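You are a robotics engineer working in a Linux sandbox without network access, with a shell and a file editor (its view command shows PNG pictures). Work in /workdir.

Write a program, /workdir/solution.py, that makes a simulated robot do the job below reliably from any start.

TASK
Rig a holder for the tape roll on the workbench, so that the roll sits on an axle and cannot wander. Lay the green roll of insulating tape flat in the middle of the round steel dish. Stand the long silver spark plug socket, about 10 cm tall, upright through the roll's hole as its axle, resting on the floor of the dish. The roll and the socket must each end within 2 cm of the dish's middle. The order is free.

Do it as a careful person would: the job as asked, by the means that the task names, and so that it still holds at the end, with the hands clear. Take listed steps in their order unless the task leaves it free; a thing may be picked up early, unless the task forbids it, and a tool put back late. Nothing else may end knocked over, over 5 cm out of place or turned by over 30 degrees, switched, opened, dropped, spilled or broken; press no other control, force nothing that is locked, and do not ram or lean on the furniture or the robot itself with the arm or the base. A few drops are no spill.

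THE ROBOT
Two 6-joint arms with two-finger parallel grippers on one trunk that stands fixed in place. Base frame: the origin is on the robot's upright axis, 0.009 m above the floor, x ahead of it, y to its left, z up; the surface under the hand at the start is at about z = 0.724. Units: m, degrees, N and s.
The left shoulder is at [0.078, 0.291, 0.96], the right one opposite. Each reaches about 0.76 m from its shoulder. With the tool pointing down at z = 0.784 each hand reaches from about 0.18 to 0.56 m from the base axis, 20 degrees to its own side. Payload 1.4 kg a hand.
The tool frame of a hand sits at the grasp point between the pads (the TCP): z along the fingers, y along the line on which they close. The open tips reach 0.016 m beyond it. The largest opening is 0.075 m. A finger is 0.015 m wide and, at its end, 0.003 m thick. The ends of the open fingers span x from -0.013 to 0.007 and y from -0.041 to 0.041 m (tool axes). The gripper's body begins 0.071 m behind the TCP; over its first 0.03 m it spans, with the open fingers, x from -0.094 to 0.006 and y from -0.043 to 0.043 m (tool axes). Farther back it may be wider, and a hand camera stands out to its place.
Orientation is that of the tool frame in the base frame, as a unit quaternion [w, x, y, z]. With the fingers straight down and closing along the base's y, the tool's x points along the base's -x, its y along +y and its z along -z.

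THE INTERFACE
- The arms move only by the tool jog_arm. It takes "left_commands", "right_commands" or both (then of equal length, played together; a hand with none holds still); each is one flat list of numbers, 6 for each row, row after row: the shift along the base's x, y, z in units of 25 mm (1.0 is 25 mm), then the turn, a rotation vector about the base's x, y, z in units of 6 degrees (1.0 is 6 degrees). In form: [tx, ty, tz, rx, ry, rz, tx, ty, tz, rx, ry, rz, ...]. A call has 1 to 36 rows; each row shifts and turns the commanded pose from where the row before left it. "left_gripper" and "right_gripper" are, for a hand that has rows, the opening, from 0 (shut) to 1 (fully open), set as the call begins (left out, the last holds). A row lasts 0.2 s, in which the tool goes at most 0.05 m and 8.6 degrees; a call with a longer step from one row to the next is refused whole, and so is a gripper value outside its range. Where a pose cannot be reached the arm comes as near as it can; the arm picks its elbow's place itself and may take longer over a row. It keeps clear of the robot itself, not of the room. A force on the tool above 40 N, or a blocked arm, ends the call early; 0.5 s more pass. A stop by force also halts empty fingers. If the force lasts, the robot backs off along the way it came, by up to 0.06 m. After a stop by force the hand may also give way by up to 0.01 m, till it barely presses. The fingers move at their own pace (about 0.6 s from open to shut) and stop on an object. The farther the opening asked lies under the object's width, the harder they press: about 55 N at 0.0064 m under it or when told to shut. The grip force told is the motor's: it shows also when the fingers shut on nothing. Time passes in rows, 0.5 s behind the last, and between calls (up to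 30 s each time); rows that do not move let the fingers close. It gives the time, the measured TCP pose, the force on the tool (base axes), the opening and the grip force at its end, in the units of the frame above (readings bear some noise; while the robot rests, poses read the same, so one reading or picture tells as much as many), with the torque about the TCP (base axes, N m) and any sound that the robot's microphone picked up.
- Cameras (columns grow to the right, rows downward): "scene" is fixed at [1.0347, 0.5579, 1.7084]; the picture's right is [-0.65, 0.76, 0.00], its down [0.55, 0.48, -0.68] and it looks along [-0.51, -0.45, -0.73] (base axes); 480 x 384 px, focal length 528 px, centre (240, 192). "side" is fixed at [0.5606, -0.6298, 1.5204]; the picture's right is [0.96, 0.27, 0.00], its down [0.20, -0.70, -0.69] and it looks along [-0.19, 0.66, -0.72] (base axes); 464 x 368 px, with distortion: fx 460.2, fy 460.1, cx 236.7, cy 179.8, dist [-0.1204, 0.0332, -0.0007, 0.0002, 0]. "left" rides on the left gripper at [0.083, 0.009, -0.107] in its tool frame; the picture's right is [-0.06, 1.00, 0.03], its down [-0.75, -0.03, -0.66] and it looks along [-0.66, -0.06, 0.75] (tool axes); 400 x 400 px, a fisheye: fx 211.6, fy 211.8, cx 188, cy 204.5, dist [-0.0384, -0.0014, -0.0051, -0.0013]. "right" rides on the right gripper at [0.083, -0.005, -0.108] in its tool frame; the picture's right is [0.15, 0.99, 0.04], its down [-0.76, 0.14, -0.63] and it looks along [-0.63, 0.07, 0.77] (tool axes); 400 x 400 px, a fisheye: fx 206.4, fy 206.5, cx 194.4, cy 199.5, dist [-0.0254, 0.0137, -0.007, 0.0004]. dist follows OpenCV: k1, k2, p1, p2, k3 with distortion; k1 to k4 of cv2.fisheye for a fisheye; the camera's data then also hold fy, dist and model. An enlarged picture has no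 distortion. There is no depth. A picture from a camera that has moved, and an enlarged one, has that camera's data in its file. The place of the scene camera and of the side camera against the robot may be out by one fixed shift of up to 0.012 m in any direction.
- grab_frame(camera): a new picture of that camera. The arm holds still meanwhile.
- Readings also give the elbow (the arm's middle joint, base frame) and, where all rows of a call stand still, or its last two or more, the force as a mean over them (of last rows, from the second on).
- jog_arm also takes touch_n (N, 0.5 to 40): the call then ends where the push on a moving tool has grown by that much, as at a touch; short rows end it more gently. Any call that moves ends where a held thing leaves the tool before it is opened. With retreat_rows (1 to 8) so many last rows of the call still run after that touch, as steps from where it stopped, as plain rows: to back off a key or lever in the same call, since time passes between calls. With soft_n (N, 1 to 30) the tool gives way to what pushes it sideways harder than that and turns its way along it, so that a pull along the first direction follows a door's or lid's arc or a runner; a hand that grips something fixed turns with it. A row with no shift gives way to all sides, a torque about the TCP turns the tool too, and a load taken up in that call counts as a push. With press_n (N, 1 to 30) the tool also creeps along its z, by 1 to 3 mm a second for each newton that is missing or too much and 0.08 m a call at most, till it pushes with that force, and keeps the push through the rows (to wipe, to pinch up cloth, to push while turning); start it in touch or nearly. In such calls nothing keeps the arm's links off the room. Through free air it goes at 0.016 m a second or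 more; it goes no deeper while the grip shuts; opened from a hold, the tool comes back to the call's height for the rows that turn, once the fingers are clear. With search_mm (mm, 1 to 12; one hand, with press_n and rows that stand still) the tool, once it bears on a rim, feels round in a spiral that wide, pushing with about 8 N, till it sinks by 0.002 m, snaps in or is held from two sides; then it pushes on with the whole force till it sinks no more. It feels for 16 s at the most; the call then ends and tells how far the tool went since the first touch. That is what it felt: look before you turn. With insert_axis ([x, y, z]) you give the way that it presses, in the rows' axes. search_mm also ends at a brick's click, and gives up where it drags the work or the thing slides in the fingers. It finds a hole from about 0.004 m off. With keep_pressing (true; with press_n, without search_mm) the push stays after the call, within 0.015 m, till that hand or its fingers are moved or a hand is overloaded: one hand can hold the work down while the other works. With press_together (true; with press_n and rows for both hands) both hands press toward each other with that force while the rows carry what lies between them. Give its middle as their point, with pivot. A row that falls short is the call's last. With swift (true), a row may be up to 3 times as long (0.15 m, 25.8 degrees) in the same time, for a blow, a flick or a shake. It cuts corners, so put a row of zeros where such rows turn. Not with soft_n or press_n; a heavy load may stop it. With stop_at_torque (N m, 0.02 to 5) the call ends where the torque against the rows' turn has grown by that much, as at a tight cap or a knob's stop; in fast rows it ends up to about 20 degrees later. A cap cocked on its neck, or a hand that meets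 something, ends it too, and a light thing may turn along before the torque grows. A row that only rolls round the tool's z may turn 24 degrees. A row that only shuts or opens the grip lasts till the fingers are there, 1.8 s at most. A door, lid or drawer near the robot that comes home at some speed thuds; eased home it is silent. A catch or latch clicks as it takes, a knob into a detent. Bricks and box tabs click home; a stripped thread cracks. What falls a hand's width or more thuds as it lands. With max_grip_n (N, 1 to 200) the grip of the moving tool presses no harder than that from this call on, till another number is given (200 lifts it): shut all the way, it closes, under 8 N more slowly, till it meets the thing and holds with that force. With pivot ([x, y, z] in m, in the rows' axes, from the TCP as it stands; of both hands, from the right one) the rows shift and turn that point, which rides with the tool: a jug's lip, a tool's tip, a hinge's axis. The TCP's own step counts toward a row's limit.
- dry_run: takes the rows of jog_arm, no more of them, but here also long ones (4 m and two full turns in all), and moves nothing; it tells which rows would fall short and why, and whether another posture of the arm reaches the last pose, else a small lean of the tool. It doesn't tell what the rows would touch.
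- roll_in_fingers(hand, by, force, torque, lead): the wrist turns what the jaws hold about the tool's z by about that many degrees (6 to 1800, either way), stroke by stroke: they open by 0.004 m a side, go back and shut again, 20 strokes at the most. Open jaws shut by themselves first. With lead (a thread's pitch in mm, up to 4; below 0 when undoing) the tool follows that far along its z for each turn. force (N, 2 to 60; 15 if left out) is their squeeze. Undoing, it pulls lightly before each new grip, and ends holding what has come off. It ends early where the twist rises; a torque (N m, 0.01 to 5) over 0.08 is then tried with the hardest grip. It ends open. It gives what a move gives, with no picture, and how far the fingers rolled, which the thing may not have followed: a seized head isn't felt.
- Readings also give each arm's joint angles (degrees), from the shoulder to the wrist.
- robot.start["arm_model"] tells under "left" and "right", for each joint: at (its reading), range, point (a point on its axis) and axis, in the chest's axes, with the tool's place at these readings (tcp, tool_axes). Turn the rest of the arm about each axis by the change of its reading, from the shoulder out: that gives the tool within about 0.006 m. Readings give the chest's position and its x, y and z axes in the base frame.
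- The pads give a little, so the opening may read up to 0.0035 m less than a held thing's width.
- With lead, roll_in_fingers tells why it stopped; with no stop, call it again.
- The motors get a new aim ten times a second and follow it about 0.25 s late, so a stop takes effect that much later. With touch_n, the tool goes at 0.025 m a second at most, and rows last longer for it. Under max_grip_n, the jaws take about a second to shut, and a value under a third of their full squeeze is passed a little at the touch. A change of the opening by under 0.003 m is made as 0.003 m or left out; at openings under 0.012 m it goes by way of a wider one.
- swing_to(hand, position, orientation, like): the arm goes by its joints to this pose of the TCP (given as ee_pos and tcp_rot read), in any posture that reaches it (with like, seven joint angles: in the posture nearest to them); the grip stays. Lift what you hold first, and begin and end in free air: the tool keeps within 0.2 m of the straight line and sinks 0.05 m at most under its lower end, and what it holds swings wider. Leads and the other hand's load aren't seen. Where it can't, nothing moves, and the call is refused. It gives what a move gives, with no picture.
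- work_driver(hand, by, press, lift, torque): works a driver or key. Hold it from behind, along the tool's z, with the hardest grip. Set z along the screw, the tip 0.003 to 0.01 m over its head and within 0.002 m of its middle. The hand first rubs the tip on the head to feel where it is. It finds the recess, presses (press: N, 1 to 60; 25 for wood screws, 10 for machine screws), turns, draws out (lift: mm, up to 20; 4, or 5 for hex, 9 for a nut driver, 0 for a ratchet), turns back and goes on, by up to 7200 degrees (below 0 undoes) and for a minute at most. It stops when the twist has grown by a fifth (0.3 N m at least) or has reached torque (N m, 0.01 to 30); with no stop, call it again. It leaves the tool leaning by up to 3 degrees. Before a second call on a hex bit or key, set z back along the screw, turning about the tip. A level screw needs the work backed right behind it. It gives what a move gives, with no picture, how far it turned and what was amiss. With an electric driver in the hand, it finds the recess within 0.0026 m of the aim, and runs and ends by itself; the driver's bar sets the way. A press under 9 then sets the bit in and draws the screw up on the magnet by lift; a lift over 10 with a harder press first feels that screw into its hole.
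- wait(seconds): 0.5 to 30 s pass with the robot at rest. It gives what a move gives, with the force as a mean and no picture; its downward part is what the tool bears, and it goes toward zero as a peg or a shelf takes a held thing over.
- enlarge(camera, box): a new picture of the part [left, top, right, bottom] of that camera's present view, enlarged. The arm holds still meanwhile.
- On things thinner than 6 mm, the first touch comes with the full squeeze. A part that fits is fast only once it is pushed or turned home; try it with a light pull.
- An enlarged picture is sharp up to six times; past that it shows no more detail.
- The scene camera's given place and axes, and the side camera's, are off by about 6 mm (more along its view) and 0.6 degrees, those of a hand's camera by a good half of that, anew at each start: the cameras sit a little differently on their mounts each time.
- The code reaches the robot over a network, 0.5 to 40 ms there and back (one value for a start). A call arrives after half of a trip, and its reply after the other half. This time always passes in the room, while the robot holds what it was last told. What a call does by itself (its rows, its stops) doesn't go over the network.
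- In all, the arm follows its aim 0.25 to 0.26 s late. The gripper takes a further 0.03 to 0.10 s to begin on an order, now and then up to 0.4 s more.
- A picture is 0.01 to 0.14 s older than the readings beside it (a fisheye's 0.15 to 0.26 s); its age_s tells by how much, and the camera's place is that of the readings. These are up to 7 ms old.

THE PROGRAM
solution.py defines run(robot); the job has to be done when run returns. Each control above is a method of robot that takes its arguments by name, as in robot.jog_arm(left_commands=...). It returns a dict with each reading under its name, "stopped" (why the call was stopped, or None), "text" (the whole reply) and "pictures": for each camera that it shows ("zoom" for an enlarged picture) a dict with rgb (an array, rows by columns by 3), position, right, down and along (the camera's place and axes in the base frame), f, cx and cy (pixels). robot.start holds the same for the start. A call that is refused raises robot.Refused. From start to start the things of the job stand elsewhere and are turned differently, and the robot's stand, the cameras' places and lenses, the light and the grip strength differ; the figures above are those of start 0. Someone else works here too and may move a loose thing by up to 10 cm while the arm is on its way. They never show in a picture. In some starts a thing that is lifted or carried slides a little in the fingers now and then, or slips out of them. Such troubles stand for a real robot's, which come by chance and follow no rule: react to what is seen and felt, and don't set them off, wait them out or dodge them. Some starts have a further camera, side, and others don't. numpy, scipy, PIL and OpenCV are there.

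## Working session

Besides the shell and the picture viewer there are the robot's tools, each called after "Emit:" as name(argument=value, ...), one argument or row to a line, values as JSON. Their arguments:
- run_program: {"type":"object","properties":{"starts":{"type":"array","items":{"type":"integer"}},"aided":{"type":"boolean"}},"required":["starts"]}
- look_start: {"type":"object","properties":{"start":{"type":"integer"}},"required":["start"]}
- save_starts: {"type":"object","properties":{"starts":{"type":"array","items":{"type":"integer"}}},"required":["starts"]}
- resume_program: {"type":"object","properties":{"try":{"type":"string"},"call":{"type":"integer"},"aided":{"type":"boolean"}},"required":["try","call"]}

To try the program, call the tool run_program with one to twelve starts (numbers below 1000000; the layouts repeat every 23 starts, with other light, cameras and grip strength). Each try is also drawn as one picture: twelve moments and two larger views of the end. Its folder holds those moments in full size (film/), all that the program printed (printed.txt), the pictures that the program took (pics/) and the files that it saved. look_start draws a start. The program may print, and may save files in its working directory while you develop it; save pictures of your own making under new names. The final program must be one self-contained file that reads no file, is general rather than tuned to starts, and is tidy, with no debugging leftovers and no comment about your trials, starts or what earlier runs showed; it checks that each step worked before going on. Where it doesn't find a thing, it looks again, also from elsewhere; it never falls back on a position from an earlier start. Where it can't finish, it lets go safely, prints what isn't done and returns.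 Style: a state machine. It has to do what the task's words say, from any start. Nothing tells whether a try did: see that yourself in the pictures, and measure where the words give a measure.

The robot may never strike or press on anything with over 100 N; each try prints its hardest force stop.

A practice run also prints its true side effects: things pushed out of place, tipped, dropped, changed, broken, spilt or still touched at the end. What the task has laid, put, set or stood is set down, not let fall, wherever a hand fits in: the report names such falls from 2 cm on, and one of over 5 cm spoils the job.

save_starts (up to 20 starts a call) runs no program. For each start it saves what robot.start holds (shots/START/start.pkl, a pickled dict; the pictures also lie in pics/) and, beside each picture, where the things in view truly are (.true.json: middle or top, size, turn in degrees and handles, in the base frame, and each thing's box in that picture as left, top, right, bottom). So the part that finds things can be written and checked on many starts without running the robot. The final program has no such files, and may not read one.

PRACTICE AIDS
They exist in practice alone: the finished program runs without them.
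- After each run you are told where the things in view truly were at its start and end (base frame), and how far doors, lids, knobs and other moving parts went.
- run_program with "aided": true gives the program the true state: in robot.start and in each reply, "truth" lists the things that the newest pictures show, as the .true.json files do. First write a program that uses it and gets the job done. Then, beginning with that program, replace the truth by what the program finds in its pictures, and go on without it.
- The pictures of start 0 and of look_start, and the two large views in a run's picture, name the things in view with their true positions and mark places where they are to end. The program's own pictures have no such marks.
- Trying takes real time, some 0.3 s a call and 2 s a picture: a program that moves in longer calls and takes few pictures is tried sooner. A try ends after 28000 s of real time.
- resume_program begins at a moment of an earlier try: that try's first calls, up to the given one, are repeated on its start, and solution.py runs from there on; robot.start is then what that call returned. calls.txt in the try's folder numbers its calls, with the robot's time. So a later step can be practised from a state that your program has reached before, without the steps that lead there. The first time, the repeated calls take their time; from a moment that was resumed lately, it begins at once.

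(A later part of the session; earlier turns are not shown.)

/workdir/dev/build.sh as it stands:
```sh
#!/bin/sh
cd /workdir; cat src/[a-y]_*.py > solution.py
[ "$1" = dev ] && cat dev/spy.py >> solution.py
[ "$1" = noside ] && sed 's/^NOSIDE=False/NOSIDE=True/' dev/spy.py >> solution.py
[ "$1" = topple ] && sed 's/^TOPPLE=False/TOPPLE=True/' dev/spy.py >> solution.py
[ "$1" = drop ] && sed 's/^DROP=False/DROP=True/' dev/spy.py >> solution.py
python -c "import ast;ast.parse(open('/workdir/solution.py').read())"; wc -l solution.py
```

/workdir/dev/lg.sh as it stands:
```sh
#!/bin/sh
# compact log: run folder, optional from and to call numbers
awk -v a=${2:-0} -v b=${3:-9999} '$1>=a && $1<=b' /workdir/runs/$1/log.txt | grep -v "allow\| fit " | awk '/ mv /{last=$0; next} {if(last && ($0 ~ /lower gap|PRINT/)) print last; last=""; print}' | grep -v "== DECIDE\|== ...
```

View /workdir/dev/t.png

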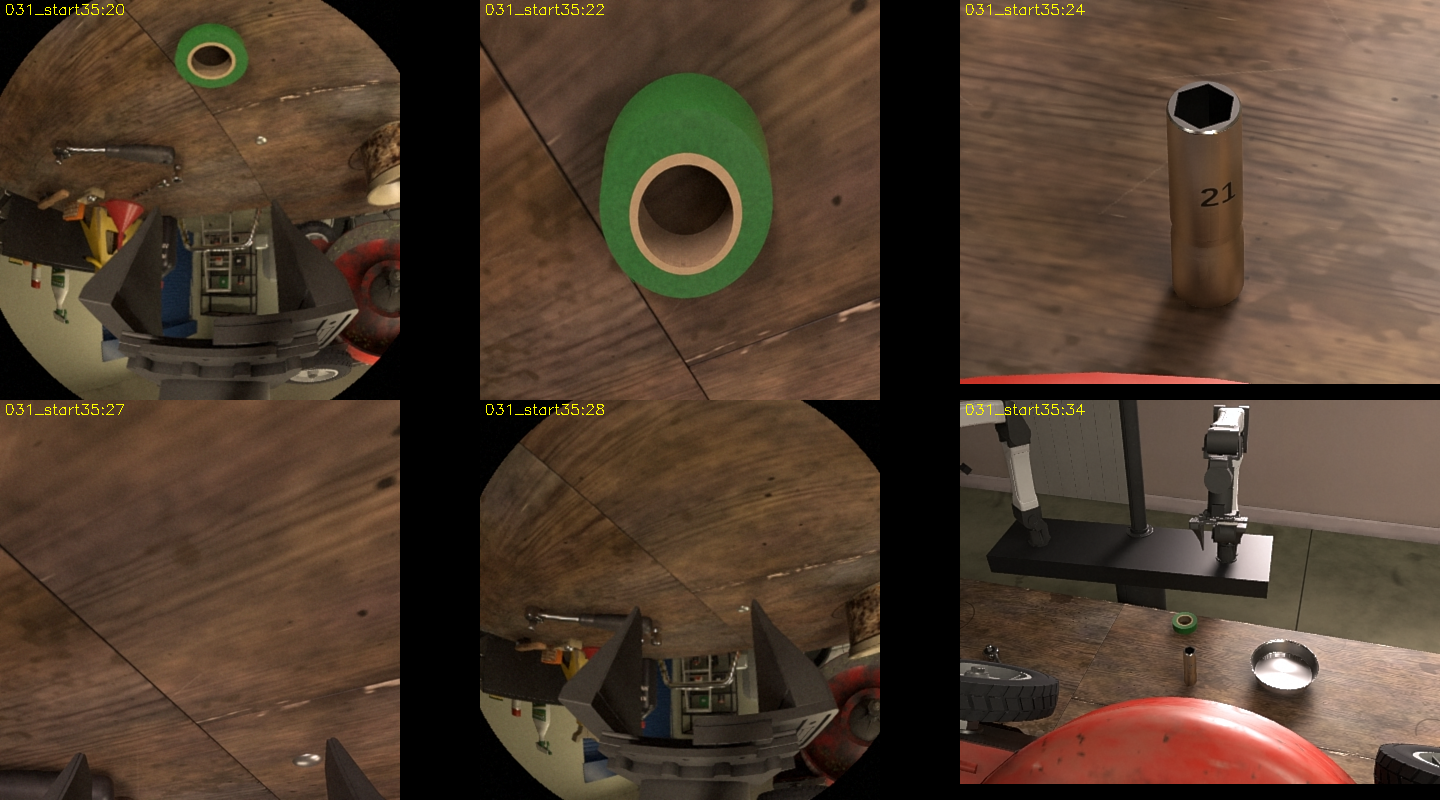

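Emit:
run_program(
  starts=[112,113,114,115,116,117,118,119,120,121,122,123],
  aided=false,
)

```text
start 112: the program ran to its end; ended at 105 s after 116 calls; force stops 0; side effects: none; picture: runs/033_start112/film.png
truly, at the start (base frame, m): insulating tape middle [0.359, -0.02, 0.755], turned 152.0 degrees; steel parts dish middle [0.672, -0.014, 0.766], turned 72.0 degrees; spark plug socket middle [0.483, 0.084, 0.792], turned 78.0 degrees; socket middle [0.41, -0.319, 0.759], turned -173.0 degrees; ratchet middle [0.265, -0.306, 0.761], turned -147.0 degrees; extension bar middle [0.318, -0.407, 0.754], turned -128.0 degrees
truly, at the end (base frame, m): insulating tape middle [0.673, -0.013, 0.768], turned 122.0 degrees; steel parts dish middle [0.672, -0.014, 0.766], turned 72.0 degrees; spark plug socket middle [0.674, -0.015, 0.806], turned 94.0 degrees; funnel middle [0.279, -0.626, 0.804], turned -94.0 degrees; spare jack stand release lever middle [0.211, -0.719, 0.916], turned to -0.0 degrees (shut 0.0, open 48.0); new spark plug middle [0.182, -0.499, 0.758], turned -55.0 degrees; spark plug carton middle [0.189, -0.495, 0.754], turned -145.0 degrees; lid middle [0.404, -0.719, 0.956], turned -130.0 degrees; extension bar middle [0.318, -0.407, 0.754], turned -128.0 degrees; spare jack stand post middle [0.225, -0.756, 0.942], slid to -0.0 (shut 0.0, open 0.129); spare jack stand middle [0.226, -0.757, 0.865], turned -127.0 degrees; motor oil bottle middle [0.404, -0.719, 0.854], turned -130.0 degrees; ratchet middle [0.265, -0.306, 0.761], turned -147.0 degrees; socket middle [0.41, -0.319, 0.759], turned -173.0 degrees; new air filter middle [0.105, -0.648, 0.755], turned 180.0 degrees
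truly, parts that move: jack stand release lever turns from 0 (shut) to 48 (open) degrees: -0 at the start, -0 to -0 on the way, -0 at the end; jack stand post slides from 0 (shut) to 129 (open) mm: 25.4 at the start, 25.4 to 25.4 on the way, 25.4 at the end; spare jack stand release lever turns from 0 (shut) to 48 (open) degrees: -0 at the start, -0 to -0 on the way, -0 at the end; spare jack stand post slides from 0 (shut) to 129 (open) mm: -0 at the start, -0 to -0 on the way, -0 at the end
Done: the roll lies in the middle of the dish and the socket stands through it.

start 113: the program ran to its end; ended at 98 s after 108 calls; force stops 0; side effects: none; picture: runs/033_start113/film.png
truly, at the start (base frame, m): insulating tape middle [0.288, 0.221, 0.788], turned -162.0 degrees; steel parts dish middle [0.525, 0.578, 0.799], turned 51.0 degrees; spark plug socket middle [0.291, 0.312, 0.827], turned 83.0 degrees; wire brush middle [0.477, -0.401, 0.797], turned -81.0 degrees; new spark plug middle [0.602, -0.277, 0.791], turned 5.0 degrees; spark plug carton middle [0.601, -0.268, 0.787], turned -85.0 degrees; new air filter middle [0.623, -0.391, 0.788], turned 70.0 degrees; extension bar middle [0.581, -0.16, 0.787], turned -132.0 degrees; funnel middle [0.735, -0.265, 0.842], turned -31.0 degrees; ratchet middle [0.549, -0.009, 0.794], turned -36.0 degrees; spare jack stand release lever middle [0.756, -0.386, 0.957], turned to -0.0 degrees (shut 0.0, open 48.0); socket middle [0.571, 0.038, 0.792], turned -26.0 degrees; spare jack stand middle [0.797, -0.399, 0.904], turned -77.0 degrees; spare jack stand post middle [0.795, -0.4, 0.985], slid to -0.0 (shut 0.0, open 0.135)
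truly, at the end (base frame, m): insulating tape middle [0.523, 0.579, 0.802], turned -62.0 degrees; steel parts dish middle [0.525, 0.578, 0.799], turned 51.0 degrees; spark plug socket middle [0.527, 0.579, 0.842], turned 174.0 degrees; wire brush middle [0.477, -0.401, 0.797], turned -81.0 degrees; new air filter middle [0.623, -0.391, 0.788], turned 70.0 degrees; new spark plug middle [0.602, -0.277, 0.791], turned 5.0 degrees
truly, parts that move: spare jack stand release lever turns from 0 (shut) to 48 (open) degrees: -0 at the start, -0 to -0 on the way, -0 at the end; spare jack stand post slides from 0 (shut) to 135 (open) mm: -0 at the start, -0 to -0 on the way, -0 at the end; jack stand release lever turns from 0 (shut) to 48 (open) degrees: -0 at the start, -0 to -0 on the way, -0 at the end; jack stand post slides from 0 (shut) to 135 (open) mm: 26.7 at the start, 26.7 to 26.7 on the way, 26.7 at the end
Done: the roll lies in the middle of the dish and the socket stands through it.

start 114: the program ran to its end; ended at 145 s after 167 calls; force stops 0; side effects: none; picture: runs/033_start114/film.png
truly, at the start (base frame, m): insulating tape middle [0.411, -0.159, 0.732], turned 154.0 degrees; steel parts dish middle [0.621, 0.133, 0.743], turned -145.0 degrees; spark plug socket middle [0.525, -0.018, 0.769], turned -73.0 degrees; socket middle [0.348, -0.402, 0.736], turned -130.0 degrees; ratchet middle [0.251, -0.381, 0.739], turned -103.0 degrees
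truly, at the end (base frame, m): insulating tape middle [0.622, 0.135, 0.745], turned -178.0 degrees; steel parts dish middle [0.621, 0.133, 0.743], turned -145.0 degrees; spark plug socket middle [0.625, 0.133, 0.782], turned -14.0 degrees; extension bar middle [0.279, -0.525, 0.732], turned 174.0 degrees; ratchet middle [0.251, -0.381, 0.739], turned -103.0 degrees; socket middle [0.348, -0.402, 0.736], turned -130.0 degrees; funnel middle [0.225, -0.687, 0.779], turned -147.0 degrees; new spark plug middle [0.082, -0.545, 0.735], turned -107.0 degrees; spark plug carton middle [0.09, -0.547, 0.732], turned 163.0 degrees; spare jack stand release lever middle [0.127, -0.78, 0.891], turned to -0.0 degrees (shut 0.0, open 48.0); motor oil bottle middle [0.33, -0.799, 0.83], turned -95.0 degrees; new air filter middle [0.059, -0.672, 0.748], turned -146.0 degrees; spare jack stand post middle [0.137, -0.818, 0.917], slid to -0.0 (shut 0.0, open 0.127); wire brush middle [0.017, -0.593, 0.743], turned -136.0 degrees; spare jack stand middle [0.138, -0.819, 0.841], turned -132.0 degrees
truly, parts that move: spare jack stand release lever turns from 0 (shut) to 48 (open) degrees: -0 at the start, -0 to -0 on the way, -0 at the end; spare jack stand post slides from 0 (shut) to 127 (open) mm: -0 at the start, -0 to -0 on the way, -0 at the end
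PICK: stopped in row 5 (left hand): the held thing left the tool; the commanded pose is now the measured one
PICK: stopped in row 5 (left hand): the held thing left the tool; the commanded pose is now the measured one
Done: the roll lies in the middle of the dish and the socket stands through it.

start 115: the program ran to its end; ended at 98 s after 117 calls; force stops 0; side effects: none; picture: runs/033_start115/film.png
truly, at the start (base frame, m): insulating tape middle [0.474, -0.107, 0.733], turned 21.0 degrees; steel parts dish middle [0.619, 0.069, 0.744], turned 29.0 degrees; spark plug socket middle [0.344, -0.024, 0.77], turned -142.0 degrees; ratchet middle [0.262, -0.4, 0.739], turned -139.0 degrees; socket middle [0.399, -0.437, 0.737], turned -102.0 degrees; extension bar middle [0.317, -0.494, 0.733], turned -170.0 degrees
truly, at the end (base frame, m): insulating tape middle [0.624, 0.071, 0.746], turned 61.0 degrees; steel parts dish middle [0.619, 0.069, 0.744], turned 29.0 degrees; spark plug socket middle [0.624, 0.069, 0.783], turned -116.0 degrees; extension bar middle [0.317, -0.494, 0.733], turned -170.0 degrees; ratchet middle [0.262, -0.4, 0.739], turned -139.0 degrees; socket middle [0.399, -0.437, 0.737], turned -102.0 degrees; new spark plug middle [0.185, -0.639, 0.735], turned -33.0 degrees; spark plug carton middle [0.19, -0.633, 0.732], turned -123.0 degrees; funnel middle [0.308, -0.717, 0.786], turned -117.0 degrees; wire brush middle [0.081, -0.614, 0.742], turned -135.0 degrees; lid middle [0.403, -0.803, 0.931], turned -139.0 degrees; spare jack stand release lever middle [0.217, -0.823, 0.892], turned to -0.0 degrees (shut 0.0, open 48.0); new air filter middle [0.145, -0.744, 0.733], turned -106.0 degrees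; motor oil bottle middle [0.403, -0.803, 0.831], turned -139.0 degrees; spare jack stand post middle [0.232, -0.86, 0.918], slid to -0.0 (shut 0.0, open 0.127); spare jack stand middle [0.233, -0.861, 0.842], turned -126.0 degrees
truly, parts that move: spare jack stand release lever turns from 0 (shut) to 48 (open) degrees: -0 at the start, -0 to -0 on the way, -0 at the end; spare jack stand post slides from 0 (shut) to 127 (open) mm: -0 at the start, -0 to -0 on the way, -0 at the end
Done: the roll lies in the middle of the dish and the socket stands through it.

start 116: the program ran to its end; ended at 103 s after 117 calls; force stops 0; side effects: none; picture: runs/033_start116/film.png
truly, at the start (base frame, m): insulating tape middle [0.533, -0.176, 0.717], turned -145.0 degrees; steel parts dish middle [0.713, 0.066, 0.728], turned -94.0 degrees; spark plug socket middle [0.567, 0.029, 0.753], turned -10.0 degrees; ratchet middle [0.355, -0.395, 0.724], turned -132.0 degrees; new spark plug middle [0.283, -0.579, 0.72], turned -47.0 degrees; spark plug carton middle [0.289, -0.573, 0.717], turned -137.0 degrees; wire brush middle [0.163, -0.592, 0.729], turned -138.0 degrees; extension bar middle [0.428, -0.519, 0.717], turned -162.0 degrees; socket middle [0.453, -0.422, 0.722], turned -104.0 degrees; funnel middle [0.377, -0.702, 0.766], turned -130.0 degrees; spare jack stand release lever middle [0.296, -0.813, 0.872], turned to -0.0 degrees (shut 0.0, open 48.0); lid middle [0.505, -0.743, 0.91], turned -101.0 degrees; new air filter middle [0.222, -0.751, 0.718], turned -106.0 degrees; spare jack stand post middle [0.311, -0.849, 0.897], slid to -0.0 (shut 0.0, open 0.123); motor oil bottle middle [0.505, -0.743, 0.813], turned -101.0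 degrees; spare jack stand middle [0.312, -0.85, 0.823], turned -125.0 degrees
truly, at the end (base frame, m): insulating tape middle [0.715, 0.068, 0.73], turned -115.0 degrees; steel parts dish middle [0.713, 0.066, 0.728], turned -94.0 degrees; spark plug socket middle [0.712, 0.067, 0.766], turned -16.0 degrees; new spark plug middle [0.283, -0.579, 0.72], turned -47.0 degrees; spark plug carton middle [0.289, -0.573, 0.717], turned -137.0 degrees; ratchet middle [0.355, -0.395, 0.724], turned -132.0 degrees; wire brush middle [0.163, -0.592, 0.729], turned -138.0 degrees; extension bar middle [0.428, -0.519, 0.717], turned -162.0 degrees; socket middle [0.453, -0.422, 0.722], turned -104.0 degrees; funnel middle [0.377, -0.702, 0.766], turned -130.0 degrees; spare jack stand release lever middle [0.296, -0.813, 0.872], turned to -0.0 degrees (shut 0.0, open 48.0); lid middle [0.505, -0.743, 0.91], turned -101.0 degrees; new air filter middle [0.222, -0.751, 0.718], turned -106.0 degrees; spare jack stand post middle [0.311, -0.849, 0.897], slid to -0.0 (shut 0.0, open 0.123); motor oil bottle middle [0.505, -0.743, 0.813], turned -101.0 degrees; spare jack stand middle [0.312, -0.85, 0.823], turned -125.0 degrees
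truly, parts that move: spare jack stand release lever turns from 0 (shut) to 48 (open) degrees: -0 at the start, -0 to -0 on the way, -0 at the end; spare jack stand post slides from 0 (shut) to 123 (open) mm: -0 at the start, -0 to -0 on the way, -0 at the end
Done: the roll lies in the middle of the dish and the socket stands through it.

start 117: the program ran to its end; ended at 101 s after 121 calls; force stops 0; side effects: none; picture: runs/033_start117/film.png
truly, at the start (base frame, m): insulating tape middle [0.378, -0.043, 0.743], turned 127.0 degrees; steel parts dish middle [0.665, 0.316, 0.754], turned 61.0 degrees; spark plug socket middle [0.475, 0.215, 0.78], turned -84.0 degrees; ratchet middle [0.306, -0.31, 0.75], turned -97.0 degrees; extension bar middle [0.392, -0.378, 0.743], turned -117.0 degrees; new spark plug middle [0.28, -0.544, 0.746], turned 10.0 degrees; funnel middle [0.435, -0.526, 0.796], turned -95.0 degrees; spark plug carton middle [0.278, -0.536, 0.743], turned -80.0 degrees; socket middle [0.459, -0.28, 0.747], turned -123.0 degrees; wire brush middle [0.172, -0.538, 0.753], turned -124.0 degrees; new air filter middle [0.228, -0.608, 0.743], turned -134.0 degrees; spare jack stand release lever middle [0.318, -0.7, 0.904], turned to -0.0 degrees (shut 0.0, open 48.0); lid middle [0.502, -0.638, 0.943], turned -136.0 degrees; motor oil bottle middle [0.502, -0.638, 0.842], turned -136.0 degrees; spare jack stand post middle [0.336, -0.736, 0.929], slid to -0.0 (shut 0.0, open 0.128); spare jack stand middle [0.337, -0.737, 0.853], turned -120.0 degrees
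truly, at the end (base frame, m): insulating tape middle [0.666, 0.316, 0.757], turned 173.0 degrees; steel parts dish middle [0.665, 0.316, 0.754], turned 61.0 degrees; spark plug socket middle [0.668, 0.315, 0.794], turned -60.0 degrees; new spark plug middle [0.28, -0.544, 0.746], turned 10.0 degrees; spare jack stand release lever middle [0.318, -0.7, 0.904], turned to -0.0 degrees (shut 0.0, open 48.0); spark plug carton middle [0.278, -0.536, 0.743], turned -80.0 degrees; wire brush middle [0.172, -0.538, 0.753], turned -124.0 degrees; spare jack stand post middle [0.336, -0.736, 0.929], slid to -0.0 (shut 0.0, open 0.128); funnel middle [0.435, -0.526, 0.796], turned -95.0 degrees; new air filter middle [0.228, -0.608, 0.743], turned -134.0 degrees; ratchet middle [0.306, -0.31, 0.75], turned -97.0 degrees; lid middle [0.502, -0.638, 0.943], turned -136.0 degrees; extension bar middle [0.392, -0.378, 0.743], turned -117.0 degrees; spare jack stand middle [0.337, -0.737, 0.853], turned -120.0 degrees; motor oil bottle middle [0.502, -0.638, 0.842], turned -136.0 degrees; socket middle [0.459, -0.28, 0.747], turned -123.0 degrees
truly, parts that move: spare jack stand release lever turns from 0 (shut) to 48 (open) degrees: -0 at the start, -0 to -0 on the way, -0 at the end; spare jack stand post slides from 0 (shut) to 128 (open) mm: -0 at the start, -0 to -0 on the way, -0 at the end
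Done: the roll lies in the middle of the dish and the socket stands through it.

start 118: the program ran to its end; ended at 114 s after 138 calls; force stops 0; side effects: none; picture: runs/033_start118/film.png
truly, at the start (base frame, m): insulating tape middle [0.556, -0.096, 0.788], turned 155.0 degrees; steel parts dish middle [0.613, 0.173, 0.8], turned -61.0 degrees; spark plug socket middle [0.478, 0.038, 0.828], turned 19.0 degrees; extension bar middle [0.297, -0.473, 0.787], turned -132.0 degrees; ratchet middle [0.237, -0.363, 0.796], turned -121.0 degrees; socket middle [0.38, -0.375, 0.792], turned -127.0 degrees; funnel middle [0.347, -0.645, 0.841], turned -117.0 degrees; new spark plug middle [0.152, -0.604, 0.791], turned -25.0 degrees; spark plug carton middle [0.155, -0.596, 0.788], turned -115.0 degrees; lid middle [0.457, -0.727, 1.001], turned -108.0 degrees; motor oil bottle middle [0.457, -0.727, 0.893], turned -108.0 degrees; new air filter middle [0.125, -0.696, 0.788], turned -137.0 degrees; wire brush middle [0.068, -0.619, 0.799], turned -127.0 degrees; spare jack stand post middle [0.234, -0.837, 0.986], slid to -0.0 (shut 0.0, open 0.137); spare jack stand middle [0.235, -0.838, 0.905], turned -123.0 degrees
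truly, at the end (base frame, m): insulating tape middle [0.618, 0.175, 0.802], turned 176.0 degrees; steel parts dish middle [0.613, 0.173, 0.8], turned -61.0 degrees; spark plug socket middle [0.617, 0.173, 0.842], turned 45.0 degrees; extension bar middle [0.297, -0.473, 0.787], turned -132.0 degrees; ratchet middle [0.237, -0.363, 0.796], turned -121.0 degrees; funnel middle [0.347, -0.645, 0.841], turned -117.0 degrees; socket middle [0.38, -0.375, 0.792], turned -127.0 degrees; new spark plug middle [0.152, -0.604, 0.791], turned -25.0 degrees; spark plug carton middle [0.155, -0.596, 0.788], turned -115.0 degrees; lid middle [0.457, -0.727, 1.001], turned -108.0 degrees; spare jack stand release lever middle [0.216, -0.798, 0.959], turned to -0.0 degrees (shut 0.0, open 48.0); motor oil bottle middle [0.457, -0.727, 0.893], turned -108.0 degrees; new air filter middle [0.125, -0.696, 0.788], turned -137.0 degrees; spare jack stand post middle [0.234, -0.837, 0.986], slid to -0.0 (shut 0.0, open 0.137); wire brush middle [0.068, -0.619, 0.799], turned -127.0 degrees; spare jack stand middle [0.235, -0.838, 0.905], turned -123.0 degrees
truly, parts that move: spare jack stand post slides from 0 (shut) to 137 (open) mm: -0 at the start, -0 to -0 on the way, -0 at the end; spare jack stand release lever turns from 0 (shut) to 48 (open) degrees: -0 at the start, -0 to -0 on the way, -0 at the end
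PICK: stopped in row 8 (left hand): the held thing left the tool; the commanded pose is now the measured one
Done: the roll lies in the middle of the dish and the socket stands through it.

start 119: the program ran to its end; ended at 100 s after 111 calls; force stops 0; side effects: none; picture: runs/033_start119/film.png
truly, at the start (base frame, m): insulating tape middle [0.536, -0.149, 0.813], turned 122.0 degrees; steel parts dish middle [0.456, 0.184, 0.825], turned -171.0 degrees; spark plug socket middle [0.517, -0.036, 0.854], turned 37.0 degrees; ratchet middle [0.581, -0.536, 0.82], turned -95.0 degrees; socket middle [0.705, -0.407, 0.818], turned -134.0 degrees; extension bar middle [0.704, -0.561, 0.813], turned -82.0 degrees
truly, at the end (base frame, m): insulating tape middle [0.458, 0.187, 0.828], turned 151.0 degrees; steel parts dish middle [0.456, 0.184, 0.825], turned -171.0 degrees; spark plug socket middle [0.459, 0.184, 0.869], turned 44.0 degrees; ratchet middle [0.581, -0.536, 0.82], turned -95.0 degrees
Done: the roll lies in the middle of the dish and the socket stands through it.

start 120: the program ran to its end; ended at 87 s after 110 calls; force stops 0; side effects: none; picture: runs/033_start120/film.png
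truly, at the start (base frame, m): insulating tape middle [0.37, -0.039, 0.79], turned 84.0 degrees; steel parts dish middle [0.57, 0.074, 0.802], turned -131.0 degrees; spark plug socket middle [0.428, 0.064, 0.83], turned 107.0 degrees; ratchet middle [0.285, -0.349, 0.798], turned -153.0 degrees; socket middle [0.41, -0.368, 0.795], turned -101.0 degrees; extension bar middle [0.285, -0.445, 0.79], turned -137.0 degrees
truly, at the end (base frame, m): insulating tape middle [0.573, 0.076, 0.805], turned 96.0 degrees; steel parts dish middle [0.57, 0.074, 0.802], turned -131.0 degrees; spark plug socket middle [0.575, 0.073, 0.845], turned 116.0 degrees; extension bar middle [0.285, -0.445, 0.79], turned -137.0 degrees; ratchet middle [0.285, -0.349, 0.798], turned -153.0 degrees; new spark plug middle [0.183, -0.572, 0.793], turned -81.0 degrees; spark plug carton middle [0.192, -0.57, 0.789], turned -171.0 degrees; socket middle [0.41, -0.368, 0.795], turned -101.0 degrees; funnel middle [0.288, -0.685, 0.847], turned -98.0 degrees; spare jack stand release lever middle [0.218, -0.783, 0.962], turned to -0.0 degrees (shut 0.0, open 48.0); wire brush middle [0.093, -0.548, 0.802], turned -142.0 degrees; spare jack stand post middle [0.233, -0.823, 0.99], slid to -0.0 (shut 0.0, open 0.137); new air filter middle [0.078, -0.66, 0.791], turned -138.0 degrees; motor oil bottle middle [0.416, -0.778, 0.896], turned 160.0 degrees; spare jack stand middle [0.234, -0.824, 0.908], turned -126.0 degrees
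truly, parts that move: spare jack stand release lever turns from 0 (shut) to 48 (open) degrees: -0 at the start, -0 to -0 on the way, -0 at the end; spare jack stand post slides from 0 (shut) to 137 (open) mm: -0 at the start, -0 to -0 on the way, -0 at the end
Done: the roll lies in the middle of the dish and the socket stands through it.

start 121: the program ran to its end; ended at 104 s after 115 calls; force stops 0; side effects: none; picture: runs/033_start121/film.png
truly, at the start (base frame, m): insulating tape middle [0.46, -0.049, 0.812], turned 61.0 degrees; steel parts dish middle [0.661, -0.013, 0.824], turned -80.0 degrees; spark plug socket middle [0.431, 0.038, 0.853], turned 148.0 degrees; ratchet middle [0.569, -0.532, 0.82], turned -108.0 degrees; socket middle [0.673, -0.455, 0.817], turned -129.0 degrees; plastic tub middle [0.769, -0.251, 0.849], turned -53.0 degrees; extension bar middle [0.683, -0.581, 0.812], turned -113.0 degrees
truly, at the end (base frame, m): insulating tape middle [0.662, -0.013, 0.827], turned 42.0 degrees; steel parts dish middle [0.661, -0.013, 0.824], turned -80.0 degrees; spark plug socket middle [0.662, -0.014, 0.868], turned 150.0 degrees; ratchet middle [0.569, -0.532, 0.82], turned -108.0 degrees; socket middle [0.673, -0.455, 0.817], turned -129.0 degrees
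truly, parts that move: jack stand release lever turns from 0 (shut) to 48 (open) degrees: -0 at the start, -0 to -0 on the way, -0 at the end; jack stand post slides from 0 (shut) to 140 (open) mm: 27.6 at the start, 27.6 to 27.6 on the way, 27.6 at the end
Done: the roll lies in the middle of the dish and the socket stands through it.

start 122: the program ran to its end; ended at 90 s after 105 calls; force stops 0; side effects: none; picture: runs/033_start122/film.png
truly, at the start (base frame, m): insulating tape middle [0.426, -0.753, 0.794], turned 139.0 degrees; steel parts dish middle [0.634, -0.351, 0.806], turned 138.0 degrees; spark plug socket middle [0.335, -0.578, 0.834], turned 117.0 degrees
truly, at the end (base frame, m): insulating tape middle [0.637, -0.352, 0.808], turned -175.0 degrees; steel parts dish middle [0.634, -0.351, 0.806], turned 138.0 degrees; spark plug socket middle [0.64, -0.352, 0.849], turned 177.0 degrees
truly, parts that move: jack stand release lever turns from 0 (shut) to 48 (open) degrees: -0 at the start, -0 to -0 on the way, -0 at the end
Done: the roll lies in the middle of the dish and the socket stands through it.

start 123: the program ran to its end; ended at 94 s after 118 calls; force stops 0; side effects: none; picture: runs/033_start123/film.png
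truly, at the start (base frame, m): insulating tape middle [0.503, 0.251, 0.802], turned -163.0 degrees; steel parts dish middle [0.519, 0.466, 0.814], turned 100.0 degrees; spark plug socket middle [0.402, 0.373, 0.842], turned 38.0 degrees; new spark plug middle [0.528, -0.343, 0.805], turned -36.0 degrees; spark plug carton middle [0.533, -0.336, 0.802], turned -126.0 degrees; wire brush middle [0.493, -0.412, 0.811], turned -86.0 degrees; ratchet middle [0.468, -0.086, 0.809], turned -98.0 degrees; new air filter middle [0.588, -0.432, 0.802], turned -96.0 degrees; extension bar middle [0.573, -0.136, 0.801], turned -76.0 degrees; funnel middle [0.691, -0.254, 0.86], turned -116.0 degrees; socket middle [0.557, -0.013, 0.806], turned -50.0 degrees; spare jack stand release lever middle [0.726, -0.451, 0.976], turned to -0.0 degrees (shut 0.0, open 48.0); spare jack stand middle [0.767, -0.469, 0.921], turned -82.0 degrees; spare jack stand post middle [0.765, -0.469, 1.004], slid to -0.0 (shut 0.0, open 0.139)
truly, at the end (base frame, m): insulating tape middle [0.519, 0.467, 0.816], turned -147.0 degrees; steel parts dish middle [0.519, 0.466, 0.814], turned 100.0 degrees; spark plug socket middle [0.522, 0.468, 0.857], turned 45.0 degrees; wire brush middle [0.493, -0.412, 0.811], turned -86.0 degrees; new spark plug middle [0.528, -0.343, 0.805], turned -36.0 degrees; spark plug carton middle [0.533, -0.336, 0.802], turned -126.0 degrees; new air filter middle [0.588, -0.432, 0.802], turned -96.0 degrees
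truly, parts that move: spare jack stand release lever turns from 0 (shut) to 48 (open) degrees: -0 at the start, -0 to -0 on the way, -0 at the end; spare jack stand post slides from 0 (shut) to 139 (open) mm: -0 at the start, -0 to -0 on the way, -0 at the end
Done: the roll lies in the middle of the dish and the socket stands through it.
```

```bash
cd /workdir && cp solution.py dev/final_v1.py && md5sum solution.py && for d in runs/03[23]_start*; do [ -f $d/pics/000_side.png ] || echo "no side: $d"; done; echo; for d in shots/*; do [ -f $d/pics/000_side.png ] || echo "no side: $d"; done; grep -l "== STROKE\|== HOOK\|== DRAW" runs/*/log.txt
```

```text
a77e0304b9d1993741f2decad5f606ed  solution.py

runs/019_start18/log.txt
runs/020_start18/log.txt
runs/021_start18/log.txt
runs/022_start27/log.txt
runs/022_start29/log.txt
runs/022_start31/log.txt
runs/023_start27/log.txt
runs/024_start4/log.txt
runs/025_start27/log.txt
runs/026_start29/log.txt
runs/027_start31/log.txt
runs/028_start31/log.txt
```

```bash
cd /workdir && sh dev/build.sh noside
```

```text
1530 solution.py
```

Emit:
run_program(
  starts=[18,15,7,19,10,4,16,6],
  aided=true,
)

```text
start 18: the program ran to its end; ended at 152 s after 167 calls; force stops 0; side effects: none; picture: runs/034_start18/film.png
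truly, at the start (base frame, m): insulating tape middle [0.656, -0.102, 0.74], turned -167.0 degrees; steel parts dish middle [0.695, 0.172, 0.752], turned 93.0 degrees; spark plug socket middle [0.467, 0.03, 0.777], turned 85.0 degrees; extension bar middle [0.346, -0.448, 0.741], turned -127.0 degrees; funnel middle [0.318, -0.631, 0.793], turned -152.0 degrees; ratchet middle [0.308, -0.355, 0.746], turned -130.0 degrees; socket middle [0.43, -0.362, 0.745], turned -111.0 degrees; lid middle [0.492, -0.72, 0.938], turned -88.0 degrees; new spark plug middle [0.192, -0.582, 0.743], turned -69.0 degrees; spark plug carton middle [0.2, -0.579, 0.739], turned -159.0 degrees; spare jack stand release lever middle [0.248, -0.746, 0.899], turned to -0.0 degrees (shut 0.0, open 48.0); motor oil bottle middle [0.492, -0.72, 0.838], turned -88.0 degrees; spare jack stand post middle [0.261, -0.783, 0.925], slid to -0.0 (shut 0.0, open 0.127); spare jack stand middle [0.262, -0.784, 0.849], turned -127.0 degrees; new air filter middle [0.165, -0.673, 0.741], turned -150.0 degrees; wire brush middle [0.107, -0.56, 0.752], turned -152.0 degrees
truly, at the end (base frame, m): insulating tape middle [0.697, 0.175, 0.754], turned -120.0 degrees; steel parts dish middle [0.695, 0.172, 0.752], turned 93.0 degrees; spark plug socket middle [0.697, 0.174, 0.791], turned 109.0 degrees; extension bar middle [0.346, -0.448, 0.741], turned -127.0 degrees; ratchet middle [0.308, -0.355, 0.746], turned -130.0 degrees; funnel middle [0.318, -0.631, 0.793], turned -152.0 degrees; new spark plug middle [0.192, -0.582, 0.743], turned -69.0 degrees; spark plug carton middle [0.2, -0.579, 0.739], turned -159.0 degrees; spare jack stand release lever middle [0.248, -0.746, 0.899], turned to -0.0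 degrees (shut 0.0, open 48.0); socket middle [0.43, -0.362, 0.745], turned -111.0 degrees; spare jack stand post middle [0.261, -0.783, 0.925], slid to -0.0 (shut 0.0, open 0.127); wire brush middle [0.107, -0.56, 0.752], turned -152.0 degrees; lid middle [0.492, -0.72, 0.938], turned -88.0 degrees; new air filter middle [0.165, -0.673, 0.741], turned -150.0 degrees; spare jack stand middle [0.262, -0.784, 0.849], turned -127.0 degrees; motor oil bottle middle [0.492, -0.72, 0.838], turned -88.0 degrees
truly, parts that move: spare jack stand release lever turns from 0 (shut) to 48 (open) degrees: -0 at the start, -0 to -0 on the way, -0 at the end; spare jack stand post slides from 0 (shut) to 127 (open) mm: -0 at the start, -0 to -0 on the way, -0 at the end
Done: the roll lies in the middle of the dish and the socket stands through it.

start 15: the program ran to its end; ended at 108 s after 126 calls; force stops 0; side effects: none; picture: runs/034_start15/film.png
truly, at the start (base frame, m): insulating tape middle [0.445, 0.197, 0.706], turned -161.0 degrees; steel parts dish middle [0.516, 0.591, 0.717], turned -109.0 degrees; spark plug socket middle [0.357, 0.343, 0.742], turned 49.0 degrees; ratchet middle [0.495, 0.015, 0.712], turned -122.0 degrees; extension bar middle [0.574, -0.043, 0.706], turned -141.0 degrees; socket middle [0.596, 0.061, 0.711], turned -34.0 degrees; wire brush middle [0.478, -0.273, 0.715], turned -105.0 degrees
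truly, at the end (base frame, m): 
PICK: the tape roll is not where it was
Done: the roll lies in the middle of the dish and the socket stands through it.

start 7: the program ran to its end; ended at 509 s after 327 calls; force stops 0; side effects: socket tipped; socket was dropped, not set down; spark plug socket was let fall 8 cm into its place; picture: runs/034_start7/film.png
truly, at the start (base frame, m): insulating tape middle [0.426, -0.753, 0.794], turned 139.0 degrees; steel parts dish middle [0.634, -0.35, 0.806], turned 138.0 degrees; spark plug socket middle [0.335, -0.578, 0.834], turned 117.0 degrees
truly, at the end (base frame, m): insulating tape middle [0.639, -0.349, 0.808], turned -175.0 degrees; steel parts dish middle [0.634, -0.35, 0.806], turned 138.0 degrees; spark plug socket middle [0.306, -0.655, 0.797], turned 179.0 degrees
truly, parts that move: jack stand release lever turns from 0 (shut) to 48 (open) degrees: -0 at the start, -0 to -0 on the way, -0 at the end
PICK: stopped in row 5 (right hand): the held thing left the tool; the commanded pose is now the measured one
PICK: the hand's camera does not find the socket
PICK: the hand's camera does not find the socket
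PICK: the hand's camera does not find the socket
PICK: the hand's camera does not find the socket
PICK: the hand's camera does not find the socket
PICK: the hand's camera does not find the socket
PICK: the hand's camera does not find the socket
PICK: the hand's camera does not find the socket
PICK: the hand's camera does not find the socket
PICK: the hand's camera does not find the socket
PICK: the hand's camera does not find the socket
PICK: the hand's camera does not find the socket
PICK: the hand's camera does not find the socket
PICK: the hand's camera does not find the socket
PICK: the hand's camera does not find the socket
PICK: the hand's camera does not find the socket
PICK: the hand's camera does not find the socket
PICK: the hand's camera does not find the socket
PICK: the hand's camera does not find the socket
Not done: the socket is not stood through it there

start 19: the program ran to its end; ended at 164 s after 168 calls; force stops 0; side effects: none; picture: runs/034_start19/film.png
truly, at the start (base frame, m): insulating tape middle [0.736, -0.28, 0.797], turned 141.0 degrees; steel parts dish middle [0.598, 0.136, 0.809], turned 88.0 degrees; spark plug socket middle [0.533, -0.179, 0.837], turned -91.0 degrees
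truly, at the end (base frame, m): insulating tape middle [0.599, 0.139, 0.812], turned 161.0 degrees; steel parts dish middle [0.598, 0.136, 0.809], turned 88.0 degrees; spark plug socket middle [0.598, 0.137, 0.851], turned -79.0 degrees
PICK: the tape roll is not where it was
Done: the roll lies in the middle of the dish and the socket stands through it.

start 10: the program ran to its end; ended at 108 s after 121 calls; force stops 0; side effects: none; picture: runs/034_start10/film.png
truly, at the start (base frame, m): insulating tape middle [0.703, -0.047, 0.807], turned 46.0 degrees; steel parts dish middle [0.564, 0.153, 0.819], turned 9.0 degrees; spark plug socket middle [0.412, 0.109, 0.848], turned -66.0 degrees; ratchet middle [0.629, -0.376, 0.813], turned -37.0 degrees; socket middle [0.732, -0.272, 0.812], turned -140.0 degrees; extension bar middle [0.761, -0.409, 0.807], turned -108.0 degrees
truly, at the end (base frame, m): insulating tape middle [0.566, 0.153, 0.822], turned 65.0 degrees; steel parts dish middle [0.564, 0.153, 0.819], turned 9.0 degrees; spark plug socket middle [0.566, 0.152, 0.863], turned -55.0 degrees
Done: the roll lies in the middle of the dish and the socket stands through it.

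start 4: the program ran to its end; ended at 98 s after 104 calls; force stops 0; side effects: none; picture: runs/034_start4/film.png
truly, at the start (base frame, m): insulating tape middle [0.536, -0.149, 0.813], turned 122.0 degrees; steel parts dish middle [0.456, 0.184, 0.825], turned -171.0 degrees; spark plug socket middle [0.517, -0.036, 0.854], turned 37.0 degrees; ratchet middle [0.581, -0.536, 0.82], turned -95.0 degrees; socket middle [0.705, -0.407, 0.818], turned -134.0 degrees; extension bar middle [0.704, -0.561, 0.813], turned -82.0 degrees
truly, at the end (base frame, m): insulating tape middle [0.456, 0.185, 0.828], turned 156.0 degrees; steel parts dish middle [0.456, 0.184, 0.825], turned -171.0 degrees; spark plug socket middle [0.46, 0.185, 0.869], turned 47.0 degrees; ratchet middle [0.581, -0.536, 0.82], turned -95.0 degrees
Done: the roll lies in the middle of the dish and the socket stands through it.

start 16: the program ran to its end; ended at 101 s after 111 calls; force stops 0; side effects: none; picture: runs/034_start16/film.png
truly, at the start (base frame, m): insulating tape middle [0.502, -0.232, 0.752], turned -147.0 degrees; steel parts dish middle [0.517, 0.195, 0.763], turned -61.0 degrees; spark plug socket middle [0.38, 0.028, 0.789], turned 2.0 degrees; ratchet middle [0.525, -0.501, 0.758], turned -92.0 degrees; socket middle [0.634, -0.426, 0.756], turned -44.0 degrees; extension bar middle [0.639, -0.562, 0.751], turned -131.0 degrees
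truly, at the end (base frame, m): insulating tape middle [0.518, 0.198, 0.765], turned -102.0 degrees; steel parts dish middle [0.517, 0.195, 0.763], turned -61.0 degrees; spark plug socket middle [0.516, 0.195, 0.802], turned 44.0 degrees; ratchet middle [0.525, -0.501, 0.758], turned -92.0 degrees; socket middle [0.634, -0.426, 0.756], turned -44.0 degrees
truly, parts that move: jack stand release lever turns from 0 (shut) to 48 (open) degrees: -0 at the start, -0 to -0 on the way, -0 at the end; jack stand post slides from 0 (shut) to 127 (open) mm: 25.1 at the start, 25.1 to 25.1 on the way, 25.1 at the end
Done: the roll lies in the middle of the dish and the socket stands through it.

start 6: the program ran to its end; ended at 124 s after 140 calls; force stops 0; side effects: none; picture: runs/034_start6/film.png
truly, at the start (base frame, m): insulating tape middle [0.46, -0.049, 0.812], turned 61.0 degrees; steel parts dish middle [0.661, -0.013, 0.824], turned -80.0 degrees; spark plug socket middle [0.431, 0.038, 0.853], turned 148.0 degrees; ratchet middle [0.569, -0.532, 0.82], turned -108.0 degrees; socket middle [0.673, -0.455, 0.817], turned -129.0 degrees; plastic tub middle [0.769, -0.251, 0.849], turned -53.0 degrees; extension bar middle [0.683, -0.581, 0.812], turned -113.0 degrees
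truly, at the end (base frame, m): insulating tape middle [0.662, -0.009, 0.827], turned 38.0 degrees; steel parts dish middle [0.661, -0.013, 0.824], turned -80.0 degrees; spark plug socket middle [0.663, -0.01, 0.868], turned 144.0 degrees; ratchet middle [0.569, -0.532, 0.82], turned -108.0 degrees; socket middle [0.673, -0.455, 0.817], turned -129.0 degrees
truly, parts that move: jack stand release lever turns from 0 (shut) to 48 (open) degrees: -0 at the start, -0 to -0 on the way, -0 at the end; jack stand post slides from 0 (shut) to 140 (open) mm: 27.6 at the start, 27.6 to 27.6 on the way, 27.6 at the end
Done: the roll lies in the middle of the dish and the socket stands through it.
```

```bash
cd /workdir && cp dev/final_v1.py solution.py; dev/lg.sh 034_start7 60 150 | cut -c1-190; grep -c "== STROKE" runs/034_start18/log.txt; grep -n "left the tool" -B4 runs/034_start7/log.txt | cut -c1-200 | head -12
```

```text
 63   correct socket offset [15.6 -1.3  2.1] skew [-1.4  0.1  0.9]
 70       mv r [ 0.318 -0.574  0.859] lean 42 [ 0.  -0.2  0.3] [ 0.2 -0.2  0.2] [-0.8, 1.8, 2.1] 0.0748
 70   lower gap -0.7 i[0.639, -0.349, 0.808]t0 s[0.634, -0.35, 0.806]t0 s[0.335, -0.578, 0.834]t0
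 71   grip 0.0286
 72   !! stopped in row 5 (right hand): the held thing left the tool; the commanded pose is now the measured one {'stopped in row 5 (right hand)': 'the held thing left the tool; the commande
 72 PRINT PICK: stopped in row 5 (right hand): the held thing left the tool; the commanded pose is now the measured one
 73   grip 0.0748
 74 == SURVEY i[0.639, -0.349, 0.808]t0 s[0.634, -0.35, 0.806]t0 s[0.306, -0.655, 0.797]t90
 83  things {'tape roll': array([ 0.614, -0.344,  0.796]), 'dish': array([ 0.609, -0.346,  0.783]), 'socket': (array([ 0.291, -0.703,  0.797]), array([0., 1., 0.]))} 0.994346956622381
 84  job 1.3 socket right (array([ 0.356, -0.547,  0.783]), array([0., 0., 1.]))
 84 == PICK i[0.639, -0.349, 0.808]t0 s[0.634, -0.35, 0.806]t0 s[0.306, -0.655, 0.797]t90
 89   correct dish offset [23.8  0.2  2.3] skew [-1.8 -0.2  1.2]
 90       mv r [ 0.291 -0.653  0.942] lean 35 [2.8 0.4 1. ] [-0.4  0.1  0.4] [3.3, -3.4, 1.7] 0.0748
 92 PRINT PICK: the hand's camera does not find the socket
 93 == SURVEY i[0.639, -0.349, 0.808]t0 s[0.634, -0.35, 0.806]t0 s[0.306, -0.655, 0.797]t90
 96  things {'tape roll': array([ 0.614, -0.344,  0.796]), 'dish': array([ 0.609, -0.346,  0.783]), 'socket': (array([ 0.291, -0.703,  0.797]), array([0., 1., 0.]))} 0.994346956622381
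 97  job 1.57 socket right (array([ 0.356, -0.547,  0.783]), array([0., 0., 1.]))
 97 == PICK i[0.639, -0.349, 0.808]t0 s[0.634, -0.35, 0.806]t0 s[0.306, -0.655, 0.797]t90
102   correct dish offset [24.3 -2.2  1.4] skew [-1.2 -0.1  0.8]
103       mv r [ 0.291 -0.653  0.942] lean 35 [ 1.1 -1.4 -2.3] [ 0.  -0.1  0.4] [3.3, -2.1, 0.2] 0.0748
105 PRINT PICK: the hand's camera does not find the socket
106 == SURVEY i[0.639, -0.349, 0.808]t0 s[0.634, -0.35, 0.806]t0 s[0.306, -0.655, 0.797]t90
109  things {'tape roll': array([ 0.614, -0.344,  0.796]), 'dish': array([ 0.609, -0.346,  0.783]), 'socket': (array([ 0.291, -0.703,  0.797]), array([0., 1., 0.]))} 0.994346956622381
110  job 1.79 socket right (array([ 0.356, -0.547,  0.783]), array([0., 0., 1.]))
110 == PICK i[0.639, -0.349, 0.808]t0 s[0.634, -0.35, 0.806]t0 s[0.306, -0.655, 0.797]t90
115   correct dish offset [23.6  0.3  2.3] skew [-1.8 -0.2  1.2]
116       mv r [ 0.291 -0.653  0.942] lean 35 [ 0.6  0.6 -4.1] [ 0.2 -0.1  0.5] [3.8, -3.4, 0.0] 0.0748
118 PRINT PICK: the hand's camera does not find the socket
119 == SURVEY i[0.639, -0.349, 0.808]t0 s[0.634, -0.35, 0.806]t0 s[0.306, -0.655, 0.797]t90
122  things {'tape roll': array([ 0.614, -0.344,  0.796]), 'dish': array([ 0.609, -0.346,  0.783]), 'socket': (array([ 0.291, -0.703,  0.797]), array([0., 1., 0.]))} 0.994346956622381
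123  job 1.97 socket right (array([ 0.356, -0.547,  0.783]), array([0., 0., 1.]))
123 == PICK i[0.639, -0.349, 0.808]t0 s[0.634, -0.35, 0.806]t0 s[0.306, -0.655, 0.797]t90
128   correct dish offset [24.4 -2.5  1.5] skew [-1.2 -0.1  0.8]
129       mv r [ 0.291 -0.653  0.942] lean 35 [ 0.9 -1.4 -0.5] [-0.1 -0.1  0.3] [4.0, -3.1, 0.9] 0.0748
131 PRINT PICK: the hand's camera does not find the socket
132 == SURVEY i[0.639, -0.349, 0.808]t0 s[0.634, -0.35, 0.806]t0 s[0.306, -0.655, 0.797]t90
135  things {'tape roll': array([ 0.614, -0.344,  0.796]), 'dish': array([ 0.609, -0.346,  0.783]), 'socket': (array([ 0.291, -0.703,  0.797]), array([0., 1., 0.]))} 0.994346956622381
136  job 2.2 socket right (array([ 0.356, -0.547,  0.783]), array([0., 0., 1.]))
136 == PICK i[0.639, -0.349, 0.808]t0 s[0.634, -0.35, 0.806]t0 s[0.306, -0.655, 0.797]t90
141   correct dish offset [24.2 -2.3  1.3] skew [-1.2 -0.1  0.8]
142       mv r [ 0.291 -0.653  0.942] lean 35 [ 1.  -1.3 -0.4] [-0.4  0.1  0.5] [4.1, -3.3, 0.6] 0.0748
144 PRINT PICK: the hand's camera does not find the socket
145 == SURVEY i[0.639, -0.349, 0.808]t0 s[0.634, -0.35, 0.806]t0 s[0.306, -0.655, 0.797]t90
148  things {'tape roll': array([ 0.614, -0.344,  0.796]), 'dish': array([ 0.609, -0.346,  0.783]), 'socket': (array([ 0.291, -0.703,  0.797]), array([0., 1., 0.]))} 0.994346956622381
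149  job 2.4 socket right (array([ 0.356, -0.547,  0.783]), array([0., 0., 1.]))
149 == PICK i[0.639, -0.349, 0.808]t0 s[0.634, -0.35, 0.806]t0 s[0.306, -0.655, 0.797]t90
0
88- 69       mv r [ 0.318 -0.574  0.862] lean 42 [-0.5  0.4 -0.4] [-0.   0.1  0. ] [-0.5, -1.1, 2.3] 0.0748
89- 70       mv r [ 0.318 -0.574  0.859] lean 42 [ 0.  -0.2  0.3] [ 0.2 -0.2  0.2] [-0.8, 1.8, 2.1] 0.0748
90- 70   lower gap -0.7 i[0.639, -0.349, 0.808]t0 s[0.634, -0.35, 0.806]t0 s[0.335, -0.578, 0.834]t0
91- 71   grip 0.0286
92: 72   !! stopped in row 5 (right hand): the held thing left the tool; the commanded pose is now the measured one {'stopped in row 5 (right hand)': 'the held thing left the tool; the commanded pose 
93: 72 PRINT PICK: stopped in row 5 (right hand): the held thing left the tool; the commanded pose is now the measured one
```

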